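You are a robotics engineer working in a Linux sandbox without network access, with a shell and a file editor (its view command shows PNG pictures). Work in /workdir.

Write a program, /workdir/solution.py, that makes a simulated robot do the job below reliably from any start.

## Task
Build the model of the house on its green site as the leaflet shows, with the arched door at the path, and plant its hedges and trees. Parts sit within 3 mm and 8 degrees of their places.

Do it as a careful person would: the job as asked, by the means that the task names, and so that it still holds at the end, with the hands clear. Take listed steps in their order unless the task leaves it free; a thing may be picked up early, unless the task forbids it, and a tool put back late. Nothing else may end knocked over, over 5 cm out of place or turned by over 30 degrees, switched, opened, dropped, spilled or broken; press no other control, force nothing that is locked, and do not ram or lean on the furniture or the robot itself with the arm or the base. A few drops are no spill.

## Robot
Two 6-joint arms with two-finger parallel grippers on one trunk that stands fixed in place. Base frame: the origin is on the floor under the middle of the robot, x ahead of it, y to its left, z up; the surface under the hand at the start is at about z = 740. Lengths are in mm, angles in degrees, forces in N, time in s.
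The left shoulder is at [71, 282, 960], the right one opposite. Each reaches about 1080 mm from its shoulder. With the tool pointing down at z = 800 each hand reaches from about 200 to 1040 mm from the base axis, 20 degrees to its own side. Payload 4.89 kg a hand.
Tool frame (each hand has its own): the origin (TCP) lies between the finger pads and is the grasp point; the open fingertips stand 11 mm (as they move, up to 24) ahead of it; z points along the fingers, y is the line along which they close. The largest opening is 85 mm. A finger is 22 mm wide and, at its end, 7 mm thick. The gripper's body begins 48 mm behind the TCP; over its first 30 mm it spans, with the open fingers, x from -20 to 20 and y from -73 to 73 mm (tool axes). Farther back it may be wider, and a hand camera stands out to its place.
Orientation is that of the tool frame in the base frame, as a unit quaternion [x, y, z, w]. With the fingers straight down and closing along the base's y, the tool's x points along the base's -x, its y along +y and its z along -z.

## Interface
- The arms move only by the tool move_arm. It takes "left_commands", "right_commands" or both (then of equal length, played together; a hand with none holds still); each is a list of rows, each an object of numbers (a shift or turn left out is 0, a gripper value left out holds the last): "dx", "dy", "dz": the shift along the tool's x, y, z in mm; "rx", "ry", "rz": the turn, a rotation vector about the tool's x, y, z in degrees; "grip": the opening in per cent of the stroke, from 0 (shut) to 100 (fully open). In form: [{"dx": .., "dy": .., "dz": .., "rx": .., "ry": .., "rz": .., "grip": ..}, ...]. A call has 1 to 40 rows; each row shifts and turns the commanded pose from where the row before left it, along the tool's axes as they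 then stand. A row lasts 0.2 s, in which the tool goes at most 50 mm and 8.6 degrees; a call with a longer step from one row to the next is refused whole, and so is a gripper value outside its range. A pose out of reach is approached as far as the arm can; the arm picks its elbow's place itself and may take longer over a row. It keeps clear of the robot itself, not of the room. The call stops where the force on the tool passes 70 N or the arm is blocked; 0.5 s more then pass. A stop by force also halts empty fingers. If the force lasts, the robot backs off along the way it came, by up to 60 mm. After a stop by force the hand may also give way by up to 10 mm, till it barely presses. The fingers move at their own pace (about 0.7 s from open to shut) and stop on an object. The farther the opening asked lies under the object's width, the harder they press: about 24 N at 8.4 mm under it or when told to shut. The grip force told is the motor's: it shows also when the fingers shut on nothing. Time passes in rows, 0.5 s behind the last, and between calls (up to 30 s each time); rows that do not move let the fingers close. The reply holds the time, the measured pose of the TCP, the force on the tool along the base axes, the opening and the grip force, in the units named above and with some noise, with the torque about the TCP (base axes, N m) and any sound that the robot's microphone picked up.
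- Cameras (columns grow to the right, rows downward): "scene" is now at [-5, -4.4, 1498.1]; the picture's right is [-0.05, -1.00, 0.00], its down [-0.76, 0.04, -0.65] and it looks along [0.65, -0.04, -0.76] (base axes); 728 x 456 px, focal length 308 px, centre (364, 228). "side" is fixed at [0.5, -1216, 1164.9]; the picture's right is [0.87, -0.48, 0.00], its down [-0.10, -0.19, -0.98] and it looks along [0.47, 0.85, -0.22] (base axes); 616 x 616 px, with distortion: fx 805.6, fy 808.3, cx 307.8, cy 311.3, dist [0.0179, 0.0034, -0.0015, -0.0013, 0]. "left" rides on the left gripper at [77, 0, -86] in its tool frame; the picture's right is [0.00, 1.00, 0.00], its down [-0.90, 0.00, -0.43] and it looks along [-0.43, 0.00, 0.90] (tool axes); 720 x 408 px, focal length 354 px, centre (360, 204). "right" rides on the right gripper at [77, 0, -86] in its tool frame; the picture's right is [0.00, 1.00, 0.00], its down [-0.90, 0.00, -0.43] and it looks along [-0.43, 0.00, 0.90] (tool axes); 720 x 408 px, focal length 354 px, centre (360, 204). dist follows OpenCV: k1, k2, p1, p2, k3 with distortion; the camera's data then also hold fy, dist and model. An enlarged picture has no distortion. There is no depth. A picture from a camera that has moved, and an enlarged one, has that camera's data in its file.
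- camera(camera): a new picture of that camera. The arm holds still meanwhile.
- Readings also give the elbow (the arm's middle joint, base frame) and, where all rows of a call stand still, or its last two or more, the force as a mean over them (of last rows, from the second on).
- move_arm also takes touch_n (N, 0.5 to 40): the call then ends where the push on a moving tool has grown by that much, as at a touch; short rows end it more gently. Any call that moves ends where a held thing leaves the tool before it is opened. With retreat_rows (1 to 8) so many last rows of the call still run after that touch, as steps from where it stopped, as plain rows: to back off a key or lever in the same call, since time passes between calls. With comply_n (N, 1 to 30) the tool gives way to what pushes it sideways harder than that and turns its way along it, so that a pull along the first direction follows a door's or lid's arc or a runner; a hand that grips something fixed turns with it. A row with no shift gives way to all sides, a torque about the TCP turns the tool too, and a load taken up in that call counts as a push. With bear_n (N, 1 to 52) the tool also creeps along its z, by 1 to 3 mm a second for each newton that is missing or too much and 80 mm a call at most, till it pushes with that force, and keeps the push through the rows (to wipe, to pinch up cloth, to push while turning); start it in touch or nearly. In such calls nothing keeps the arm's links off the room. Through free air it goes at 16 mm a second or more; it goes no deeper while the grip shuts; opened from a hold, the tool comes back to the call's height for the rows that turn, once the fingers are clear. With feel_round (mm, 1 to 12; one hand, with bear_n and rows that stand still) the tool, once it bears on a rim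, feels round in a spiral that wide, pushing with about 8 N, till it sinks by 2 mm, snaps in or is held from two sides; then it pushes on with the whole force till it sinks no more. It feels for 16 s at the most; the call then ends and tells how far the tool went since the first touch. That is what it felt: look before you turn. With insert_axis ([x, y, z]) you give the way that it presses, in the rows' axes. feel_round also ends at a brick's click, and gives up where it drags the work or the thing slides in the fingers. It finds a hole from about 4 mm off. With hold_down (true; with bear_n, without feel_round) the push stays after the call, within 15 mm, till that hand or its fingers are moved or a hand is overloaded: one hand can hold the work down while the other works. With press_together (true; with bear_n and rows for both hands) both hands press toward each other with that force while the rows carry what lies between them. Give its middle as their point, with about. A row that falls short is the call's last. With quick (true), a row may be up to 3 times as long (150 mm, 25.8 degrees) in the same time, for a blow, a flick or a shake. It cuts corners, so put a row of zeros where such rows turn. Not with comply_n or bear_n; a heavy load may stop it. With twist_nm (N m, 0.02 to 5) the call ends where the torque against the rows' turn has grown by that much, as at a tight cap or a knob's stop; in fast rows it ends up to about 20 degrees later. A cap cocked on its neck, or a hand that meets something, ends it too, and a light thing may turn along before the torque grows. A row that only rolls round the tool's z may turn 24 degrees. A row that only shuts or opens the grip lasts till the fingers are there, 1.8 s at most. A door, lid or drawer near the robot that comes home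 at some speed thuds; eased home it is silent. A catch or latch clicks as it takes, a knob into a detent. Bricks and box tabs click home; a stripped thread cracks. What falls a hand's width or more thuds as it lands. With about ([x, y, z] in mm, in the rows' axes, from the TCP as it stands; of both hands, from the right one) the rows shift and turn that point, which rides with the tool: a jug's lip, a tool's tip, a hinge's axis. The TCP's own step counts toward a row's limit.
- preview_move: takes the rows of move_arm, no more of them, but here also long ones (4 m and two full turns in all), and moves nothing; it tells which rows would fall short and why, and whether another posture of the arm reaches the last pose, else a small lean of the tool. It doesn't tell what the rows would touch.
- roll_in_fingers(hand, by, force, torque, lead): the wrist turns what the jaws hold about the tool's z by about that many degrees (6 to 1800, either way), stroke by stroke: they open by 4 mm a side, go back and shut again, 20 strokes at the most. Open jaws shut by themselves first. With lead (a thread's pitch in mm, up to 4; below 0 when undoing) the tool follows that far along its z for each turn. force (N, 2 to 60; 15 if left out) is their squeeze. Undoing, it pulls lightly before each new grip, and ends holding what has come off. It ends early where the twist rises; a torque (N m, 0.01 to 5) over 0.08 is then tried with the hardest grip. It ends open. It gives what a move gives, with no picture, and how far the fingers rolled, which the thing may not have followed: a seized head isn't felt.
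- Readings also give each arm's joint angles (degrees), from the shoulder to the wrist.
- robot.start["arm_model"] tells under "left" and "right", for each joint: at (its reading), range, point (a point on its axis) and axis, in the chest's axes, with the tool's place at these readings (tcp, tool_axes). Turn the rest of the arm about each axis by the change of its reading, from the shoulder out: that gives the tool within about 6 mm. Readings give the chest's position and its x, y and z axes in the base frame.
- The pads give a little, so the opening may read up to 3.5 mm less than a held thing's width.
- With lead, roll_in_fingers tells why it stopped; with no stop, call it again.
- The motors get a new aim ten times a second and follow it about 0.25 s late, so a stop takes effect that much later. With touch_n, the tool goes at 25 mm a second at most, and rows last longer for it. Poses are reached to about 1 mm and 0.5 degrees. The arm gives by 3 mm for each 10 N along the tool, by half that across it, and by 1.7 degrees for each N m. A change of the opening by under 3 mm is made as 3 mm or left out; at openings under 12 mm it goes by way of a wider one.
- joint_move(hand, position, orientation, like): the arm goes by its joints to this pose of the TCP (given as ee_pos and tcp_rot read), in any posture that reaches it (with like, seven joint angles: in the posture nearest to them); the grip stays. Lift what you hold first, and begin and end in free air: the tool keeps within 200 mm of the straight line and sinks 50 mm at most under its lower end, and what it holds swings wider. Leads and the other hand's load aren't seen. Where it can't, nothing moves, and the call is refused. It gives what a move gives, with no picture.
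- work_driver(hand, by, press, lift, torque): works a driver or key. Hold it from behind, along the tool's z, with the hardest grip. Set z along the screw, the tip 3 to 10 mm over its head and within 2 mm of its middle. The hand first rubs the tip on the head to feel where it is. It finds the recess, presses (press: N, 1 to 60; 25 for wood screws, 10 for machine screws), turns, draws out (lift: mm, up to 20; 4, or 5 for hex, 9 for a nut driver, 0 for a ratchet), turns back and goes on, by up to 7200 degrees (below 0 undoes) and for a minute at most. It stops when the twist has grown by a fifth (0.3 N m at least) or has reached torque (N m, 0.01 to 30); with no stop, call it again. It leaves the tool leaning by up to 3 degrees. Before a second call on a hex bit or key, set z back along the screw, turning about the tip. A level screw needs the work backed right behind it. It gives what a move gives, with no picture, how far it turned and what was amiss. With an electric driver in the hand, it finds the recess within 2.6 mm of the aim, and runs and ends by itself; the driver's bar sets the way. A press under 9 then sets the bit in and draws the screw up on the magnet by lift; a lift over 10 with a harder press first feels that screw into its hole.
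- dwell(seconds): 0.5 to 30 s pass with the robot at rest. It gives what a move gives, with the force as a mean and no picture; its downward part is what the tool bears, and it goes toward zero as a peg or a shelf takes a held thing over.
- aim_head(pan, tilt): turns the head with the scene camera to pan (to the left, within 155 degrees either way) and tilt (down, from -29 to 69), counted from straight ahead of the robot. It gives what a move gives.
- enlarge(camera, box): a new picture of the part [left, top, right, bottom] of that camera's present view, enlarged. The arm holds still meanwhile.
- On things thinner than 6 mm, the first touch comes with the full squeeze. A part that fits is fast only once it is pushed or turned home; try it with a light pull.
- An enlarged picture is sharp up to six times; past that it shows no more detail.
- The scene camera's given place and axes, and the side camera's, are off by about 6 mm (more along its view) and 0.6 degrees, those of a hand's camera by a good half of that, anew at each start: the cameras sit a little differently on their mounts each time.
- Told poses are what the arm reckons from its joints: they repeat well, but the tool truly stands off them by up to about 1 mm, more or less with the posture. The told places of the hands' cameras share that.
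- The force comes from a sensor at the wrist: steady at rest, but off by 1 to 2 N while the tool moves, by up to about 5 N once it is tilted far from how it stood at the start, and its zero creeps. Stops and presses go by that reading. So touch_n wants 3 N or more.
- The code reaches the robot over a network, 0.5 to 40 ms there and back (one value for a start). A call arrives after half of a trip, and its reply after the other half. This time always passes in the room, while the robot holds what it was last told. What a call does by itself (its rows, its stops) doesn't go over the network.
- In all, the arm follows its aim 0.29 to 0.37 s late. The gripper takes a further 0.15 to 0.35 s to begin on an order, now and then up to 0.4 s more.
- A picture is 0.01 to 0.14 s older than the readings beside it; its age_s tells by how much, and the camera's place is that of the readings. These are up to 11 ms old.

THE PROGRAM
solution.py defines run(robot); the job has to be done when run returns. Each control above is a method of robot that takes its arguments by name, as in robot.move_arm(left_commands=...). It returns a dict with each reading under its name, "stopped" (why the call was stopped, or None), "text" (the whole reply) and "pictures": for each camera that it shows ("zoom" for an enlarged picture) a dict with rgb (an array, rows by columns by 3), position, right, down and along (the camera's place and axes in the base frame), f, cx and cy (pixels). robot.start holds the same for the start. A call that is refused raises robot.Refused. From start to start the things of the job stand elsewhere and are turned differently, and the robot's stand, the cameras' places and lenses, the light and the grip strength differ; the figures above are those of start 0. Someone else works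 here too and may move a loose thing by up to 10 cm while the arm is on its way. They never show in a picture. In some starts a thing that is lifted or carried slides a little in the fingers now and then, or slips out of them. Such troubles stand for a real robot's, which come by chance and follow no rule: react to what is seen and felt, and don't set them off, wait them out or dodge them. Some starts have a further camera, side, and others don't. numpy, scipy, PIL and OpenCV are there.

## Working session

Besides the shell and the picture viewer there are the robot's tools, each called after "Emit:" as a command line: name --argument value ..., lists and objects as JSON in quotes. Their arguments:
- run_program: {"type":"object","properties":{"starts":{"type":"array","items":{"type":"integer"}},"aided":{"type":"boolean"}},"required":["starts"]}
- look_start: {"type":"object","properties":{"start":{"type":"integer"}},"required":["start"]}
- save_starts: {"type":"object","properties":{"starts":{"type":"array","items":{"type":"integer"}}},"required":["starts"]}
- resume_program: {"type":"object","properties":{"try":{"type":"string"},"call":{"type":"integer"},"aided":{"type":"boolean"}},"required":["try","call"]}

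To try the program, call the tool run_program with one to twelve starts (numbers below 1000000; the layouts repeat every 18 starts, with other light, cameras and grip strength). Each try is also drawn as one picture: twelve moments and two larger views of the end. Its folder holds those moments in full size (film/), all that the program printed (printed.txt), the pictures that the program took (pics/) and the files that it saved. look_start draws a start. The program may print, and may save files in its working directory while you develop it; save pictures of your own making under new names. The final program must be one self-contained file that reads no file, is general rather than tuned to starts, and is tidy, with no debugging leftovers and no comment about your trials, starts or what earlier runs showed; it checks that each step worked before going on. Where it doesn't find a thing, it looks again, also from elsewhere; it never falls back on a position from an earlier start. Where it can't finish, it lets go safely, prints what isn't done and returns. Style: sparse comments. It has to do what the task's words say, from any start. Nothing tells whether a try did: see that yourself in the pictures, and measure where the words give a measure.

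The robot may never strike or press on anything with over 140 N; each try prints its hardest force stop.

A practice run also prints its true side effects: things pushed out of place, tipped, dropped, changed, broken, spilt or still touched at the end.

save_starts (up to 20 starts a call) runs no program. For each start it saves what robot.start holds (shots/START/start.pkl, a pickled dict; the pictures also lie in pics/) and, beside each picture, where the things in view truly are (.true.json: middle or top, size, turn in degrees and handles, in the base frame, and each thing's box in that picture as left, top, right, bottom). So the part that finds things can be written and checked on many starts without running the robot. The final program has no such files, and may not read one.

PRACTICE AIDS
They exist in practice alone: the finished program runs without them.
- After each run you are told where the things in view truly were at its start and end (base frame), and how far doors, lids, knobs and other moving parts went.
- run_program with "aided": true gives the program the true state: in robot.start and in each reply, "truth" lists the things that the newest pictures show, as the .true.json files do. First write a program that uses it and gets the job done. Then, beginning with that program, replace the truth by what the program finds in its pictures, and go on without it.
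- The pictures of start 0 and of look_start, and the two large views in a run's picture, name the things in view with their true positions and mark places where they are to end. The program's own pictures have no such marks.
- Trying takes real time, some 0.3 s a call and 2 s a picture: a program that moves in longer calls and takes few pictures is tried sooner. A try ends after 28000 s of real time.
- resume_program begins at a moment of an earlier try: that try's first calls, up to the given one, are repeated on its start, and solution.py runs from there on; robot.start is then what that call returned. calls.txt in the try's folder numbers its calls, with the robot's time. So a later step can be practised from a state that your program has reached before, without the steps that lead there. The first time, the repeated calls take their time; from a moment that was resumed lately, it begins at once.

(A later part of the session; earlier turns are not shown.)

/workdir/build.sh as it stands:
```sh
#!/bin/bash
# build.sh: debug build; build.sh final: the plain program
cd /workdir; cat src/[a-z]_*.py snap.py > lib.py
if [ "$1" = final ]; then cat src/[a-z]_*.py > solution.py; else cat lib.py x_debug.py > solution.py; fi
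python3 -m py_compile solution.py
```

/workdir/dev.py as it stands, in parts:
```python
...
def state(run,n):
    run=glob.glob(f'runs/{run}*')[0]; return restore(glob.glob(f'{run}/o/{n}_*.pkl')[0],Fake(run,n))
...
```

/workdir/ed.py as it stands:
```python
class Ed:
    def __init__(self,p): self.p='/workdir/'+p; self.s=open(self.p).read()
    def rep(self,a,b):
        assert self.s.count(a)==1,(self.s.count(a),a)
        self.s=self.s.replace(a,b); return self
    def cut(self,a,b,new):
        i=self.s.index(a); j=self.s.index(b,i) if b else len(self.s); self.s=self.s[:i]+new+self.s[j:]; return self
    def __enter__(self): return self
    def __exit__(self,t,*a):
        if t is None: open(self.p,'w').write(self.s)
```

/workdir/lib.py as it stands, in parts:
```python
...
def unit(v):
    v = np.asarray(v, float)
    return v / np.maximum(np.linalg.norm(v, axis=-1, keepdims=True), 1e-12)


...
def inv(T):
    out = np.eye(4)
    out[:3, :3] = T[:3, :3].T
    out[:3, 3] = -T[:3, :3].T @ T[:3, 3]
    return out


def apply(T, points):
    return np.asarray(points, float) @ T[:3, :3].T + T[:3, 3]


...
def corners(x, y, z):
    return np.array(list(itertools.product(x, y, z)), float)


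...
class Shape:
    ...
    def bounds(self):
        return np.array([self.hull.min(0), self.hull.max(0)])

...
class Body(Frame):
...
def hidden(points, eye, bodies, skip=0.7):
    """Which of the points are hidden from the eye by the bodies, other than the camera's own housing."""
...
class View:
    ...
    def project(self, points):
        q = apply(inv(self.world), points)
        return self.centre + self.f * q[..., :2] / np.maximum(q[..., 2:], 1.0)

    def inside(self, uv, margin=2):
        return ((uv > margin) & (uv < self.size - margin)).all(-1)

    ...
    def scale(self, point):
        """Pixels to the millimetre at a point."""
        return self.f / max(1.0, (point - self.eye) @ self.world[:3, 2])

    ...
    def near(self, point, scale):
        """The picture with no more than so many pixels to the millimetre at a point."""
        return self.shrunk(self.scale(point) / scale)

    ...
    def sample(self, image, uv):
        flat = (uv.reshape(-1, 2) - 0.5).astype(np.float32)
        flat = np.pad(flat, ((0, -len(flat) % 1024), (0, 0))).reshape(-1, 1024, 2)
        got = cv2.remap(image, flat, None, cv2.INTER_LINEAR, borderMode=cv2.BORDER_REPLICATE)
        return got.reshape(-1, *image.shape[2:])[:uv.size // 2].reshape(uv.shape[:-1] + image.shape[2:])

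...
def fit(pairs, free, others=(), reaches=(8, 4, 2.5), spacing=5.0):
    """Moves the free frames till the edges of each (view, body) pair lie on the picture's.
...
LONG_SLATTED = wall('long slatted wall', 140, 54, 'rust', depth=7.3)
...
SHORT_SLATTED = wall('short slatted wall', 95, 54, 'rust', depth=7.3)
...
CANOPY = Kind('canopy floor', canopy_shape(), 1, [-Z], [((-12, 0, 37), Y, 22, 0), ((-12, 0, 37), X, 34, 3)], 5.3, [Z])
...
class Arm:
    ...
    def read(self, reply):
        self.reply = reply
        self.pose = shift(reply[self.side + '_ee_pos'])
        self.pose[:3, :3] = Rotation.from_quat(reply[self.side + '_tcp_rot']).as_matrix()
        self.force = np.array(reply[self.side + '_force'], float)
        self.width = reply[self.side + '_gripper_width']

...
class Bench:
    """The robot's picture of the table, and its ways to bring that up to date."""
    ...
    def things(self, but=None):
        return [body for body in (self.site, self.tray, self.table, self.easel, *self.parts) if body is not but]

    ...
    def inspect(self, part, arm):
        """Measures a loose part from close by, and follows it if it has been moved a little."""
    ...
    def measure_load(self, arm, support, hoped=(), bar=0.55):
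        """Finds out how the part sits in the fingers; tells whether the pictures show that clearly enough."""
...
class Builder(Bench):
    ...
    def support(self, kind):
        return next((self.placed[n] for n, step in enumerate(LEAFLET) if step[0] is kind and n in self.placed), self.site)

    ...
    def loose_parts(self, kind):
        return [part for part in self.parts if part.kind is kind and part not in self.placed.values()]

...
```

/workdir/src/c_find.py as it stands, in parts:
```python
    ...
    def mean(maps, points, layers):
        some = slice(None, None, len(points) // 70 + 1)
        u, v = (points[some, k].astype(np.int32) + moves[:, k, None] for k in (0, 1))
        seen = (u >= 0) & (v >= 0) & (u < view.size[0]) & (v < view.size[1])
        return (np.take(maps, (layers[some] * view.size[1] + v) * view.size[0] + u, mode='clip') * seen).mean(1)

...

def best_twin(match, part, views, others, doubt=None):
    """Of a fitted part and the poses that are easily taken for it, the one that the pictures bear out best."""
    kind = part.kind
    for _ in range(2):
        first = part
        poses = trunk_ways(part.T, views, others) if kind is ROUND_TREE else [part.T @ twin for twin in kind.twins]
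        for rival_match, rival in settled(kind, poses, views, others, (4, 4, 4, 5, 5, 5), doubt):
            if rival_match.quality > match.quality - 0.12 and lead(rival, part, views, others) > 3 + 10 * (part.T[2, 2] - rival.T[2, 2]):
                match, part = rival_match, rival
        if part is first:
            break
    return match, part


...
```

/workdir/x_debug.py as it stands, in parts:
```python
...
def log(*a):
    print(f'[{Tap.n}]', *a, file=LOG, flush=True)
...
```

View /workdir/v/a.jpg

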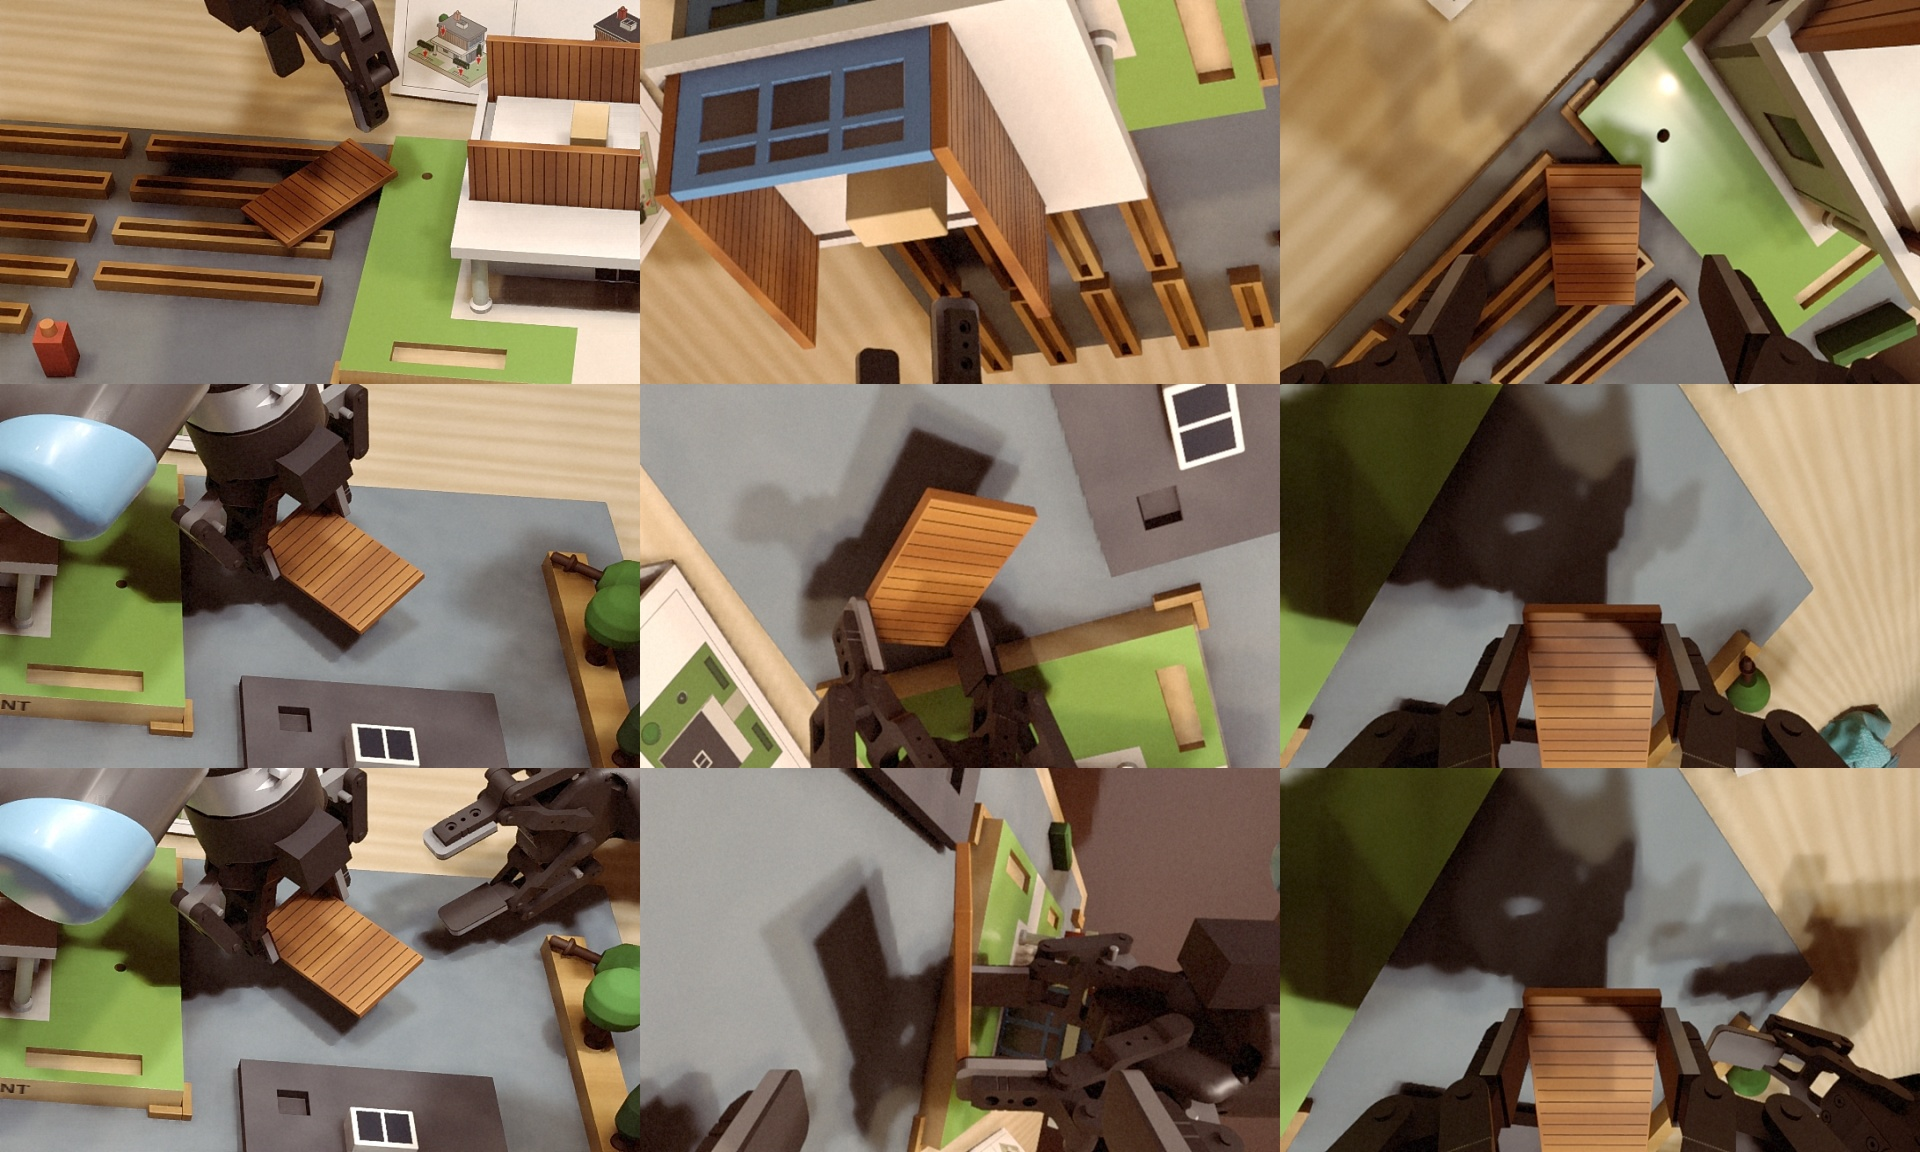

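```bash
cd /workdir && python3 - <<'E'
from ed import Ed
with Ed('src/c_find.py') as e:
    e.rep('''def best_twin(''','''def slat_shift(part, view, others):
    """By how many mm the slats run closer to the top edge of a wall than to its foot, and the weight of that."""
    body, view = Body(part.shape, part.T), view.near(part.middle, 5)
    fit([(view, body)], {body: (1, 1, 1, 0.5, 0.5, 0.5)}, others, (3, 2.5), 3.0)
    end, face, height = body.shape.bounds[1]
    eye, inward = apply(inv(body.T), view.eye), np.arange(-0.9, 8, 0.2)
    lengths, weight = [], abs(unit(eye - body.shape.middle)[1]) * view.scale(body.middle)
    for z in (height - inward, inward):
        points = apply(body.T, corners(np.arange(4 - end, end - 4, 0.3), (face * np.sign(eye[1]),), z)).reshape(-1, len(z), 3)
        uv = view.project(points)
        seen = view.inside(uv).all(1) & ~hidden(points[:, 0], view.eye, [*others, *view.covers])
        light = np.log(view.sample(view.smooth, uv).sum(-1) + 12)
        stripes = (light - cv2.blur(light, (1, 13)))[seen]
        pattern = stripes[:, -15:].mean(1)
        lengths.append(0.2 * (pattern @ stripes[:, :-15]).sum() / max(pattern @ pattern, 1e-6))
        weight *= min(1, seen.sum() / 150)
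    return lengths[0] - lengths[1], weight


def best_twin(''')
E
./build.sh; cat > t.py <<'E'
from dev import *
import re
_m=Bench.measure
class Out(Exception): pass
def m(self,part,poses,frame,dev,support,views):
    r=_m(self,part,poses,frame,dev,support,views)
    if part.kind in (LONG_SLATTED,SHORT_SLATTED): print(run,self.robot.n,part.kind.name[:5],*[np.array(slat_shift(part,v,self.things(part))) for v in views])
    raise Out
Bench.measure=m
for run in ('020_start8','023_start13','023_start14','023_start15','023_start16','023_start17'):
    L=open(f'runs/{run}/log.txt').read()
    a,z=(int(re.findall(rf'\[(\d+)\] STEP {k} ',L)[0]) for k in (9,13))
    ns=sorted(n for n in (int(f.split('/')[-1].split('_')[0]) for f in glob.glob(f'runs/{run}/o/*_measure_load.pkl')) if a<n<z)
    for n in (ns if run=='020_start8' else ns[::2]):
        b=state(run,n); arm=[x for x in b.arms if x.load][0]
        try: b.measure_load(arm,b.support(CANOPY))
        except Out: pass
run='020_start8'; b=state(run,424); p=b.loose_parts(SHORT_SLATTED)[0]; _v=Bench.views_of
def v(self,*a):
    global V; V=_v(self,*a); return V
Bench.views_of=v
b.inspect(p,b.arms[0]); print(*[np.array(slat_shift(p,v,b.things(p))) for v in V])
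E
python3 t.py
```

```text
020_start8 319 long  [0.72 1.39] [0.85 0.93] [-1.95  0.08]
020_start8 329 long  [4.2 0. ] [3.92 0.  ] [1.52 0.  ]
020_start8 349 long  [1.39 1.42] [1.35 0.55] [-1.18  0.06]
020_start8 359 long  [4.17 0.  ] [3.67 0.  ] [-0.24  0.  ]
020_start8 438 short [1.08 1.55] [0.23 1.33] [1.03 1.61]
020_start8 442 short [0.93 1.55] [0.79 0.  ] [1.05 1.64]
020_start8 455 short [0.67 0.  ] [1.13 2.05] [-0.06  0.03]
020_start8 469 short [0. 0.] [3.79 0.  ] [-1.62  0.  ]
023_start13 320 long  [1.07 1.48] [0.79 0.85] [-0.83  0.06]
023_start13 351 long  [0.89 1.52] [2.26 0.54] [2.77 0.13]
023_start13 415 short [-0.42  0.02] [0.21 2.16] [0.71 0.11]
023_start14 322 long  [1.12 1.81] [1.04 0.91] [-0.77  0.16]
023_start14 352 long  [0.89 1.78] [0.94 0.57] [0.81 0.12]
023_start14 416 short [5.79 0.18] [0.72 2.17] [0.98 0.09]
023_start15 365 long  [1.22 1.81] [0.68 0.89] [-3.33  0.04]
023_start15 395 long  [1.2  1.76] [1.12 0.54] [-4.51  0.03]
023_start15 409 long  [4.41 0.  ] [4.32 0.  ] [-1.78  0.  ]
023_start15 477 short [-0.72  0.  ] [4.07 0.  ] [-1.43  0.  ]
023_start16 326 long  [1.13 1.77] [0.78 0.91] [-0.11  0.06]
023_start16 356 long  [1.13 1.77] [1.25 0.55] [-3.09  0.04]
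023_start16 420 short [0.12 0.04] [0.42 2.16] [-0.96  0.05]
023_start17 336 long  [0.9  1.37] [0.6  0.93] [1.01 0.01]
023_start17 366 long  [0.67 1.38] [1.17 0.58] [-6.31  0.01]
023_start17 448 short [-1.83  0.  ] [3.12 0.  ] [-2.16  0.  ]
023_start17 467 short [-2.03  0.  ] [3.06 0.  ] [-1.93  0.  ]
[-0.24  1.1 ] [5.55 0.  ] [0.95 1.48]
```

```bash
cd /workdir && ls && wc -l src/*.py && cat build.sh && cat src/a_core.py
```

```text
__pycache__
build.sh
cal7.pkl
cal7b.pkl
col.py
colours.pkl
colours2.pkl
dev.py
dimfit.py
ed.py
end.py
ev.py
exp_base.py
explore_base.py
fit2.py
fit3.py
fit3h.py
fit_site.py
lean.py
lg.sh
lib.py
m1.py
m2.py
m3.py
m4.py
ov.py
pics
runs
shots
snap.py
solution.py
src
src_v1
start0
t.py
t2.py
t3.py
t4.py
t5.py
t6.py
t7.py
t8.py
t9.py
tl.py
tools.py
v
x_collect.py
x_debug.py
   553 src/a_core.py
   154 src/b_models.py
    98 src/b_parts.py
   269 src/c_find.py
   200 src/d_arms.py
   166 src/e_plan.py
   320 src/f_bench.py
   411 src/g_build.py
  2171 total
#!/bin/bash
# build.sh: debug build; build.sh final: the plain program
cd /workdir; cat src/[a-z]_*.py snap.py > lib.py
if [ "$1" = final ]; then cat src/[a-z]_*.py > solution.py; else cat lib.py x_debug.py > solution.py; fi
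python3 -m py_compile solution.py
"""Builds the house model: finds each part by fitting its 3D shape to pictures, then sets it in by sight and touch."""
import copy
import itertools
from collections import Counter, namedtuple
from contextlib import suppress
from functools import cached_property, lru_cache

import cv2
import numpy as np
from scipy.spatial import ConvexHull, cKDTree
from scipy.spatial.transform import Rotation

X, Y, Z = np.eye(3)


# ---------------------------------------------------------------- poses

def unit(v):
    v = np.asarray(v, float)
    return v / np.maximum(np.linalg.norm(v, axis=-1, keepdims=True), 1e-12)


def shift(*v):
    T = np.eye(4)
    T[:3, 3] = v[0] if len(v) == 1 else v
    return T


def turn(axis, degrees):
    T = np.eye(4)
    T[:3, :3] = cv2.Rodrigues(unit(axis) * np.radians(degrees))[0]
    return T


def inv(T):
    out = np.eye(4)
    out[:3, :3] = T[:3, :3].T
    out[:3, 3] = -T[:3, :3].T @ T[:3, 3]
    return out


def apply(T, points):
    return np.asarray(points, float) @ T[:3, :3].T + T[:3, 3]


def twist(T):
    """Shift in mm and rotation vector in degrees."""
    return np.r_[T[:3, 3], Rotation.from_matrix(T[:3, :3]).as_rotvec(degrees=True)]


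def untwist(v):
    T = shift(v[:3])
    T[:3, :3] = cv2.Rodrigues(np.radians(v[3:]))[0]
    return T


def adjoint(T):
    """Takes a twist in T's own frame to the frame that T is given in."""
    R = T[:3, :3]
    return np.block([[R, np.cross(np.eye(3), np.radians(T[:3, 3])) @ R], [0 * R, R]])


def gap(A, B):
    v = twist(inv(A) @ B)
    return np.linalg.norm(v[:3]), np.linalg.norm(v[3:])


def angle(a, b):
    return np.degrees(np.arccos(np.clip(unit(a) @ unit(b), -1, 1)))


def align(a, b):
    """The smallest rotation that takes direction a to b."""
    axis = np.cross(a, b)
    return turn(axis if np.linalg.norm(axis) > 1e-9 else np.cross(a, [0.3, 0.5, 0.8]), angle(a, b))


def heading(v):
    return np.degrees(np.arctan2(v[1], v[0]))


def placed(T, point):
    out = T.copy()
    out[:3, 3] = point
    return out


class Frame:
    """A pose that a fit may adjust, given relative to its parent; a fit draws it toward its anchor."""

    def __init__(self, T=None, parent=None):
        self.T = np.eye(4) if T is None else T.copy()
        self.parent = parent
        self.anchor = None

    @property
    def world(self):
        return self.T if self.parent is None else self.parent.world @ self.T

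    def chain(self):
        return [self] + (self.parent.chain() if self.parent else [])


# ---------------------------------------------------------------- shapes

FAINT = 0.5


def hull_planes(points):
    return np.unique(ConvexHull(points).equations.round(5), axis=0)


def corners(x, y, z):
    return np.array(list(itertools.product(x, y, z)), float)


def span(middle, size):
    return middle - size / 2, middle + size / 2


class Shape:
    """Convex solids that hide things, edge points to fit, and coloured surface points."""

    def __init__(self, colour=None):
        self.colour = colour
        self.solids = []
        self.edges = np.zeros((0, 14))  # point, direction, two face normals, sharpness (0: seen only as an outline), number
        self.skin = np.zeros((0, 6))  # point, normal
        self.paint = np.zeros(0, 'U8')

    def solid(self, points):
        points = np.asarray(points, float)
        middle = (points.min(0) + points.max(0)) / 2
        self.solids.append((hull_planes(points), middle, np.linalg.norm(points - middle, axis=1).max(), points))
        return self

    def edge(self, a, b, n1, n2=None, sharp=1.0, trim=1.0, joined=False):
        a, b = np.asarray(a, float), np.asarray(b, float)
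        length = np.linalg.norm(b - a)
        trim = min(trim, length / 3)
        count = max(1, int(round(length - 2 * trim)))
        at = (trim + (np.arange(count) + 0.5) * (length - 2 * trim) / count) / length
        number = self.edges[-1, 13] + (not joined) if len(self.edges) else 0
        rest = np.r_[unit(b - a), unit(n1), unit(n1 if n2 is None else n2), sharp, number]
        self.edges = np.vstack([self.edges, np.c_[a + at[:, None] * (b - a), np.tile(rest, (count, 1))]])
        return self

    def outline(self, points, normal, closed=True):
        points = list(points)
        for a, b in zip(points, points[1:] + points[:1] * closed):
            self.edge(a, b, normal)
        return self

    def rect(self, x, y, z):
        return self.outline([(x[0], y[0], z), (x[1], y[0], z), (x[1], y[1], z), (x[0], y[1], z)], Z)

    def ring(self, x, y, z, r, first=(0, 1), second=(0, 1), sharp=True):
        """A circle about z between two faces, each given by the outward and upward parts of its normal."""
        for k in range(24):
            a, b, m = (np.array([np.cos(t), np.sin(t), 0]) for t in (np.array([0, 1, 0.5]) + k) * np.pi / 12)
            normals = [m * out + Z * up for out, up in (first, second)]
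            self.edge((x, y, z) + a * r * 1.005, (x, y, z) + b * r * 1.005, *normals, sharp, 0, k > 0)
        return self

    def dots(self, points, normals, colour):
        points = np.reshape(points, (-1, 3))
        if colour:
            self.skin = np.vstack([self.skin, np.c_[points, np.broadcast_to(normals, points.shape)]])
            self.paint = np.r_[self.paint, [colour] * len(points)]
        return self

    def patch(self, x, y, z, normal, colour):
        def spread(lo, hi):
            count = int(np.clip((hi - lo) // 6, 1, 7))
            return lo + (np.arange(count) + 0.5) * (hi - lo) / count
        return self.dots(corners(spread(*x), spread(*y), spread(*z)), normal, colour)

    def box(self, x, y, z, colour=None, foot=True):
        limits = np.array([x, y, z], float)
        self.solid(corners(x, y, z))
        for k in range(3):
            i, j = (k + 1) % 3, (k + 2) % 3
            for si, sj in itertools.product((0, 1), repeat=2):
                a = limits[:, 0].copy()
                a[i], a[j] = limits[i, si], limits[j, sj]
                b = a.copy()
                b[k] = limits[k, 1]
                if foot or b[2] > limits[2, 0]:
                    self.edge(a, b, np.eye(3)[i] * (2 * si - 1), np.eye(3)[j] * (2 * sj - 1))
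            for side in (0, 1):
                face = limits.copy()
                face[k] = limits[k, side]
                self.patch(*face, np.eye(3)[k] * (2 * side - 1), colour)
        return self

    def lathe(self, profile, colour=None, rims=(True, True)):
        """A convex body of revolution about z from (z, radius) pairs."""
        t = np.arange(36) * np.pi / 18
        out = np.c_[np.cos(t), np.sin(t), 0 * t]
        self.solid([d * r + Z * z for z, r in profile for d in out[::3]])
        for (z0, r0), (z1, r1) in zip(profile, profile[1:]):
            normals = unit((out + np.roll(out, 1, 0)) / 2 * (z1 - z0) + Z * (r0 - r1))
            for k, d in enumerate(out):
                self.edge(d * r0 + Z * z0, d * r1 + Z * z1, normals[k], normals[(k + 1) % 36], False, 0.6, k > 0)
            count = max(1, int((z1 - z0) // 8))
            for f in (np.arange(count) + 0.5) / count:
                self.dots(out[::4] * (r0 + f * (r1 - r0)) + Z * (z0 + f * (z1 - z0)), normals[::4], colour)
        for (z0, r0), (z1, r1), (z2, r2) in zip(profile, profile[1:], profile[2:]):
            self.ring(0, 0, z1, r1, (z1 - z0, r0 - r1), (z2 - z1, r1 - r2), False)
        for wanted, (z, r), up in zip(rims, (profile[0], profile[-1]), (-1, 1)):
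            if wanted:
                self.ring(0, 0, z, r, (0, up), (1, 0)).dots((0, 0, z), up * Z, colour)
        return self

    @cached_property
    def hull(self):
        return np.vstack([solid[3] for solid in self.solids])

    @cached_property
    def bounds(self):
        return np.array([self.hull.min(0), self.hull.max(0)])

    @cached_property
    def middle(self):
        return self.bounds.mean(0)

    @cached_property
    def radius(self):
        return np.linalg.norm(self.hull - self.middle, axis=1).max()

    @cached_property
    def cloud(self):
        """Points along the edges of the solids, and their middles."""
        out = []
        for _, _, radius, points in self.solids:
            for i, j in {tuple(sorted(p)) for face in ConvexHull(points).simplices for p in itertools.combinations(face, 2)}:
                count = int(np.linalg.norm(points[i] - points[j]) / max(4, radius / 12)) + 2
                out.append(np.linspace(points[i], points[j], count))
            out.append([points.mean(0)])
        out = np.vstack(out)
        return out[np.unique((out / 2).round(), axis=0, return_index=True)[1]]

    def distance(self, points, limit):
        """The least distance of the points from the solids, negative inside; limit at the most."""
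        points = points[(np.abs(points - self.middle) < self.bounds[1] - self.middle + max(limit, 0)).all(1)]
        for planes, middle, radius, _ in self.solids if len(points) else ():
            to = points - middle
            near = points[np.einsum('ij,ij->i', to, to) < (radius + max(limit, 0)) ** 2]
            if len(near):
                limit = min(limit, (near @ planes[:, :3].T + planes[:, 3]).max(1).min())
        return limit


class Body(Frame):
    def __init__(self, shape, T=None, parent=None):
        super().__init__(T, parent)
        self.shape = shape

    @property
    def middle(self):
        return apply(self.world, self.shape.middle)


def clearance(shape, T, bodies, limit=10.0):
    """The least gap between a shape at T and the bodies; limit at the most."""
    for body in bodies:
        other, to_other = body.shape, inv(body.world) @ T
        hull, (low, high) = apply(to_other, shape.hull), other.bounds
        if max((hull.min(0) - high).max(), (low - hull.max(0)).max()) < max(limit, 0):
            limit = other.distance(apply(to_other, shape.cloud), limit)
            limit = shape.distance(apply(inv(to_other), other.cloud), limit)
    return limit


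def hidden(points, eye, bodies, skip=0.7):
    """Which of the points are hidden from the eye by the bodies, other than the camera's own housing."""
    out = np.zeros(len(points), bool)
    ways = eye - points
    far = np.linalg.norm(ways, axis=1)
    ways = ways / far[:, None]
    for body in bodies:
        W = body.world
        p, d, lens = apply(inv(W), points), ways @ W[:3, :3], np.r_[apply(inv(W), eye), 1]
        for planes, middle, radius, _ in body.shape.solids:
            to = middle - p
            along = (to * d).sum(1)
            near = np.flatnonzero(((to * to).sum(1) - along ** 2 < radius ** 2) & (along > -radius) & ~out)
            if len(near) and (planes @ lens).max() > 10:
                height = p[near] @ planes[:, :3].T + planes[:, 3] + 0.15
                rate = d[near] @ planes[:, :3].T
                t = -height / np.where(np.abs(rate) < 1e-9, 1e-9, rate)
                enter = np.maximum(np.where(rate <= -1e-9, t, -np.inf).max(1), skip)
                leave = np.minimum(np.where(rate > -1e-9, t, np.inf).min(1), far[near])
                out[near[leave > enter]] = True
    return out


# ---------------------------------------------------------------- pictures

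# Log red and log blue over green, and log brightness, all against white: in the shade, in the light, and their spreads.
PAINTS = {
    'lawn': ((-0.12, -0.8, -0.9), (-0.28, -0.75, -0.2), (0.14, 0.22)),
    'white': ((0.3, -0.22, -1.1), (0, 0.04, -0.1), (0.12, 0.14)),
    'stone': ((0.53, -0.2, -1.9), (0.1, 0, -0.7), (0.12, 0.14)),
    'rust': ((1.05, -0.35, -1.9), (0.65, -0.8, -0.5), (0.19, 0.24)),
    'blue': ((0.03, 0.26, -1.6), (-0.41, 0.42, -0.3), (0.2, 0.18)),
    'tan': ((0.35, -0.47, -1.1), (0.14, -0.3, -0.2), (0.13, 0.17)),
    'oak': ((0.48, -0.52, -1.3), (0.22, -0.48, -0.2), (0.15, 0.21)),
    'brick': ((1.27, -0.13, -1.9), (1.14, -0.4, -0.4), (0.28, 0.23)),
    'leaf': ((-0.02, -0.5, -2.6), (-0.35, -0.65, -1), (0.19, 0.26)),
    'crown': ((-0.12, -0.85, -2.2), (-0.56, -0.9, -0.7), (0.18, 0.25)),
    'slate': ((0.54, -0.03, -2.5), (0.17, 0.08, -1.15), (0.11, 0.11)),
    'bark': ((0.7, -0.1, -2.9), (0.65, -0.3, -1.5), (0.3, 0.3)),
    'dark': ((0.3, 0, -4), (0.3, 0, -1.8), (0.6, 0.6)),
}


class Mount(Frame):
    """How a camera truly sits, and what white looks like to it."""

    def __init__(self, T=None):
        super().__init__(T)
        self.anchor = np.eye(4)
        self.white = np.array([0.06, -0.13])


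class View:
    """One picture; its camera is the told pose, then a slack of its own, then the mount's correction."""

    def __init__(self, picture, mount, covers=(), play=(0.3, 0.03)):
        told = shift(picture['position'])
        told[:3, :3] = Rotation.from_matrix(np.c_[picture['right'], picture['down'], picture['along']]).as_matrix()
        self.slack = Frame(told)
        self.slack.anchor = told
        self.play = np.repeat(play, 3)
        self.mount = mount
        self.f, self.centre = float(picture['f']), np.array([picture['cx'], picture['cy']], float)
        self.rgb = np.ascontiguousarray(np.asarray(picture['rgb'])[:, :, :3])
        self.covers = list(covers)
        self.cache = {}

    @property
    def size(self):
        return np.array(self.rgb.shape[1::-1])

    @property
    def world(self):
        return self.slack.T @ self.mount.T

    @property
    def eye(self):
        return self.world[:3, 3]

    def project(self, points):
        q = apply(inv(self.world), points)
        return self.centre + self.f * q[..., :2] / np.maximum(q[..., 2:], 1.0)

    def inside(self, uv, margin=2):
        return ((uv > margin) & (uv < self.size - margin)).all(-1)

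    def rays(self, uv):
        q = (np.asarray(uv, float) - self.centre) / self.f
        return np.concatenate([q, np.ones_like(q[..., :1])], -1) @ self.world[:3, :3].T

    def ground(self, uv, z):
        rays = self.rays(uv)
        return self.eye + rays * (z - self.eye[2]) / np.minimum(rays[..., 2:], -1e-6)

    def cached(self, key, make):
        if key not in self.cache:
            self.cache[key] = make()
        return self.cache[key]

    @property
    def smooth(self):
        return self.cached('smooth', lambda: cv2.GaussianBlur(self.rgb.astype(np.float32), (0, 0), 0.7))

    @property
    def grain(self):
        def measure():
            step = (self.smooth[:, 2:] - self.smooth[:, :-2])[::3, ::3] / 2
            return max(0.4, float(np.median(np.linalg.norm(step, axis=-1))))
        return self.cached('grain', measure)

    @property
    def tones(self):
        def measure():
            r, g, b = np.log(self.smooth + 4).transpose(2, 0, 1)
            light = np.maximum(r, np.maximum(g, b))
            return np.dstack([r - g, b - g, light - np.percentile(light[::4, ::4], 90)])
        return self.cached('tones', measure)

    def likeness(self, paint):
        """How much each pixel looks like the paint, from 0 to 1."""
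        def measure():
            shade, light, spreads = map(np.array, PAINTS[paint])
            bright = self.tones[..., 2]
            lit = np.clip((bright - shade[2]) / (light[2] - shade[2]), 0, 1)[..., None]
            off = (self.tones[..., :2] - self.mount.white - shade[:2] - lit * (light - shade)[:2]) / spreads
            misfit = (off ** 2).sum(-1) + ((bright - np.clip(bright, shade[2] - 0.35, light[2] + 0.65)) / 0.2) ** 2
            return (1 / (1 + (misfit / 2) ** 2)).astype(np.float32)
        return self.cached((paint, *self.mount.white), measure)

    @property
    def ridges(self):
        """For eight directions: how clear an edge facing that way lies within a pixel."""
        def measure():
            gx, gy = (cv2.Sobel(self.smooth, -1, *d, scale=1 / 8) for d in ((1, 0), (0, 1)))
            xx, yy, xy = (cv2.GaussianBlur(a.sum(-1), (0, 0), 0.7) for a in (gx * gx, gy * gy, gx * gy))
            facing = np.arctan2(2 * xy, xx - yy) / 2
            strength = np.hypot(2 * xy, xx - yy) ** 0.5
            clear = np.clip((strength - 1.3 * self.grain) / (1.5 * self.grain + 0.025 * self.smooth.max(-1)), 0, 1)
            return np.stack([cv2.dilate(clear * np.cos(facing - k * np.pi / 8) ** 8, np.ones((3, 3))) for k in range(8)]).astype(np.float32)
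        return self.cached('ridges', measure)

    def scale(self, point):
        """Pixels to the millimetre at a point."""
        return self.f / max(1.0, (point - self.eye) @ self.world[:3, 2])

    def shrunk(self, by):
        steps = int(round(2 * np.log2(max(by, 1))))

        def make():
            small, factor = copy.copy(self), 2 ** (-steps / 2)
            small.rgb = cv2.resize(self.rgb, None, fx=factor, fy=factor, interpolation=cv2.INTER_AREA)
            small.f, small.centre, small.cache = self.f * factor, self.centre * factor, {'grain': max(0.5, self.grain * 0.8)}
            return small
        return self.cached(steps, make) if steps else self

    def near(self, point, scale):
        """The picture with no more than so many pixels to the millimetre at a point."""
        return self.shrunk(self.scale(point) / scale)

    def shows(self, body):
        return self.inside(self.project(body.middle), -body.shape.radius * self.scale(body.middle) / 2)

    def skin(self, body, others=()):
        """The body's visible coloured points in the picture, and their paints."""
        W = body.world
        points, normals = apply(W, body.shape.skin[:, :3]), body.shape.skin[:, 3:] @ W[:3, :3].T
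        uv = self.project(points)
        keep = np.flatnonzero(self.inside(uv) & ((normals * unit(self.eye - points)).sum(1) > 0.2))
        keep = keep[~hidden(points[keep], self.eye, [body, *others, *self.covers], 2.5)]
        return uv[keep], body.shape.paint[keep]

    def sample(self, image, uv):
        flat = (uv.reshape(-1, 2) - 0.5).astype(np.float32)
        flat = np.pad(flat, ((0, -len(flat) % 1024), (0, 0))).reshape(-1, 1024, 2)
        got = cv2.remap(image, flat, None, cv2.INTER_LINEAR, borderMode=cv2.BORDER_REPLICATE)
        return got.reshape(-1, *image.shape[2:])[:uv.size // 2].reshape(uv.shape[:-1] + image.shape[2:])

    def outline(self, body, others=(), spacing=5.0, apart=2.5, sharp=1.0):
        """The body's visible edge points: in its own frame, in the picture, their normals there, and edge numbers."""
        W, e = body.world, body.shape.edges
        to_eye = apply(inv(W), self.eye) - e[:, :3]
        first, second = (to_eye * e[:, 6:9]).sum(1) > 0, (to_eye * e[:, 9:12]).sum(1) > 0
        e = e[np.where(e[:, 12] >= sharp, first | second, first ^ second)]
        uv = self.project(apply(W, e[:, :3]))
        keep = self.inside(uv, 4)
        e, uv = e[keep], uv[keep]
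        along = unit(self.project(apply(W, e[:, :3] + 0.1 * e[:, 3:6])) - uv)
        cell = np.floor(uv / min(spacing, 2.5)).astype(np.int64)
        keep = np.unique(e[:, 13].astype(np.int64) * 1000000 + cell[:, 0] * 1000 + cell[:, 1], return_index=True)[1]
        covers = [body] + [b for b in list(others) + self.covers if b is not body]
        keep = keep[~hidden(apply(W, e[keep, :3]), self.eye, covers)]
        e, uv, along = e[keep], uv[keep], along[keep]
        keep = np.ones(len(e), bool)
        if apart and len(e):
            i, j = cKDTree(uv).query_pairs(apart + 1.5, output_type='ndarray').T
            across = np.abs(along[i, 0] * (uv[j] - uv[i])[:, 1] - along[i, 1] * (uv[j] - uv[i])[:, 0])
            crowded = (e[i, 13] != e[j, 13]) & (np.abs((along[i] * along[j]).sum(1)) > 0.9) & (across > 0.6) & (across < apart)
            keep[i[crowded]] = keep[j[crowded]] = False
        e, uv, along = e[keep], uv[keep], along[keep]
        cell = np.floor(uv / spacing).astype(np.int64)
        keep = np.unique(e[:, 13].astype(np.int64) * 1000000 + cell[:, 0] * 1000 + cell[:, 1], return_index=True)[1]
        return e[keep, :3], uv[keep], along[keep] @ [[0, 1], [-1, 0]], e[keep, 13]

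    def steps(self, uv, normals, reach, count=3):
        """Offsets along the normals to the strongest colour steps near each point, and their strengths."""
        s = np.arange(-int(reach) - 2, int(reach) + 3)
        along = normals @ [[0, -1], [1, 0]]
        grid = uv[:, None, None] + s[:, None, None] * normals[:, None, None] + np.array([-1.8, -0.6, 0.6, 1.8])[:, None] * along[:, None, None]
        profile = self.sample(self.smooth, grid).mean(2)
        slope = np.linalg.norm(profile[:, 2:] - profile[:, :-2], axis=-1) / 2
        left, mid, right = slope[:, :-2], slope[:, 1:-1], slope[:, 2:]
        peak = np.where((mid >= left) & (mid > right) & (mid > 1.7 * self.grain), mid, 0)
        peak[peak < 0.15 * peak.max(1, keepdims=True)] = 0
        offset = s[2:-2] + 0.5 * (left - right) / np.minimum(left - 2 * mid + right, -1e-6)
        best = np.argsort(-peak, 1)[:, :count]
        strength = np.take_along_axis(peak, best, 1) / self.grain
        return np.where(strength > 0, np.take_along_axis(offset, best, 1), 1e3), strength


class Result:
    def __init__(self):
        self.seen = {}  # (view, body): points looked for, points found
        self.spread = {}  # frame: covariance of its twist

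    def share(self, body=None, view=None):
        rows = [n for (v, b), n in self.seen.items() if body in (None, b) and view in (None, v)]
        return sum(n[1] for n in rows) / max(1, sum(n[0] for n in rows))

    def found(self, body=None, view=None):
        return sum(n[1] for (v, b), n in self.seen.items() if body in (None, b) and view in (None, v))


def fit(pairs, free, others=(), reaches=(8, 4, 2.5), spacing=5.0):
    """Moves the free frames till the edges of each (view, body) pair lie on the picture's.

    free maps a frame to how far its twist may stray: six deviations, or a 6 x 6 information matrix.
    """
    frames = list(free)
    starts = [f.T.copy() if f.anchor is None else f.anchor for f in frames]
    stiffness = [np.diag(np.asarray(s, float) ** -2) if np.ndim(s) == 1 else s for s in free.values()]
    size = 6 * len(frames)
    H = np.eye(size)
    result = Result()
    for reach in reaches:
        marks = []
        for view, body in pairs:
            points, uv, normals, _ = view.outline(body, others, spacing)
            if len(points):
                marks.append((view, body, points, uv, normals) + view.steps(uv, normals, reach + 1))
        for round_ in range(6):
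            scale = max(0.7, reach * 0.6 * 0.75 ** round_)
            H, g = np.zeros((size, size)), np.zeros(size)
            for view, body, points, uv, normals, offsets, strength in marks:
                P, C = apply(body.world, points), view.world
                q = apply(inv(C), P)
                misses = ((view.project(P) - uv) * normals).sum(1)[:, None] - offsets
                like = np.minimum(strength / 6, 1) * (strength / np.maximum(strength[:, :1], 1e-6)) ** 0.3 / (1 + (misses / scale) ** 2) ** 2
                pick = like.argmax(1)[:, None]
                miss, weight = np.take_along_axis(misses, pick, 1)[:, 0], np.take_along_axis(like, pick, 1)[:, 0]
                pull = np.c_[normals, -(normals * q[:, :2]).sum(1) / q[:, 2]] * (view.f / q[:, 2:]) @ C[:3, :3].T
                J = np.zeros((len(P), size))
                links = [(f, f.world, 1) for f in body.chain()] + [(view.slack, view.slack.T, -1), (view.mount, C, -1)]
                for frame, W, sign in links:
                    if frame in free:
                        local = sign * pull @ W[:3, :3]
                        k = 6 * frames.index(frame)
                        J[:, k:k + 6] += np.c_[local, np.radians(np.cross(apply(inv(W), P), local))]
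                H += J.T @ (J * weight[:, None])
                g += J.T @ (weight * np.clip(miss, -50, 50))
                result.seen[view, body] = len(P), int((np.abs(misses).min(1) < 1.3).sum())
            for k, (frame, start, K) in enumerate(zip(frames, starts, stiffness)):
                H[6 * k:6 * k + 6, 6 * k:6 * k + 6] += K
                g[6 * k:6 * k + 6] += K @ twist(inv(start) @ frame.T)
            if frames:
                for frame, step in zip(frames, np.linalg.solve(H, -g).reshape(-1, 6)):
                    frame.T = frame.T @ untwist(step)
    covariance = np.linalg.inv(H) if frames else H
    result.spread = {f: covariance[6 * k:6 * k + 6, 6 * k:6 * k + 6] for k, f in enumerate(frames)}
    return result
```

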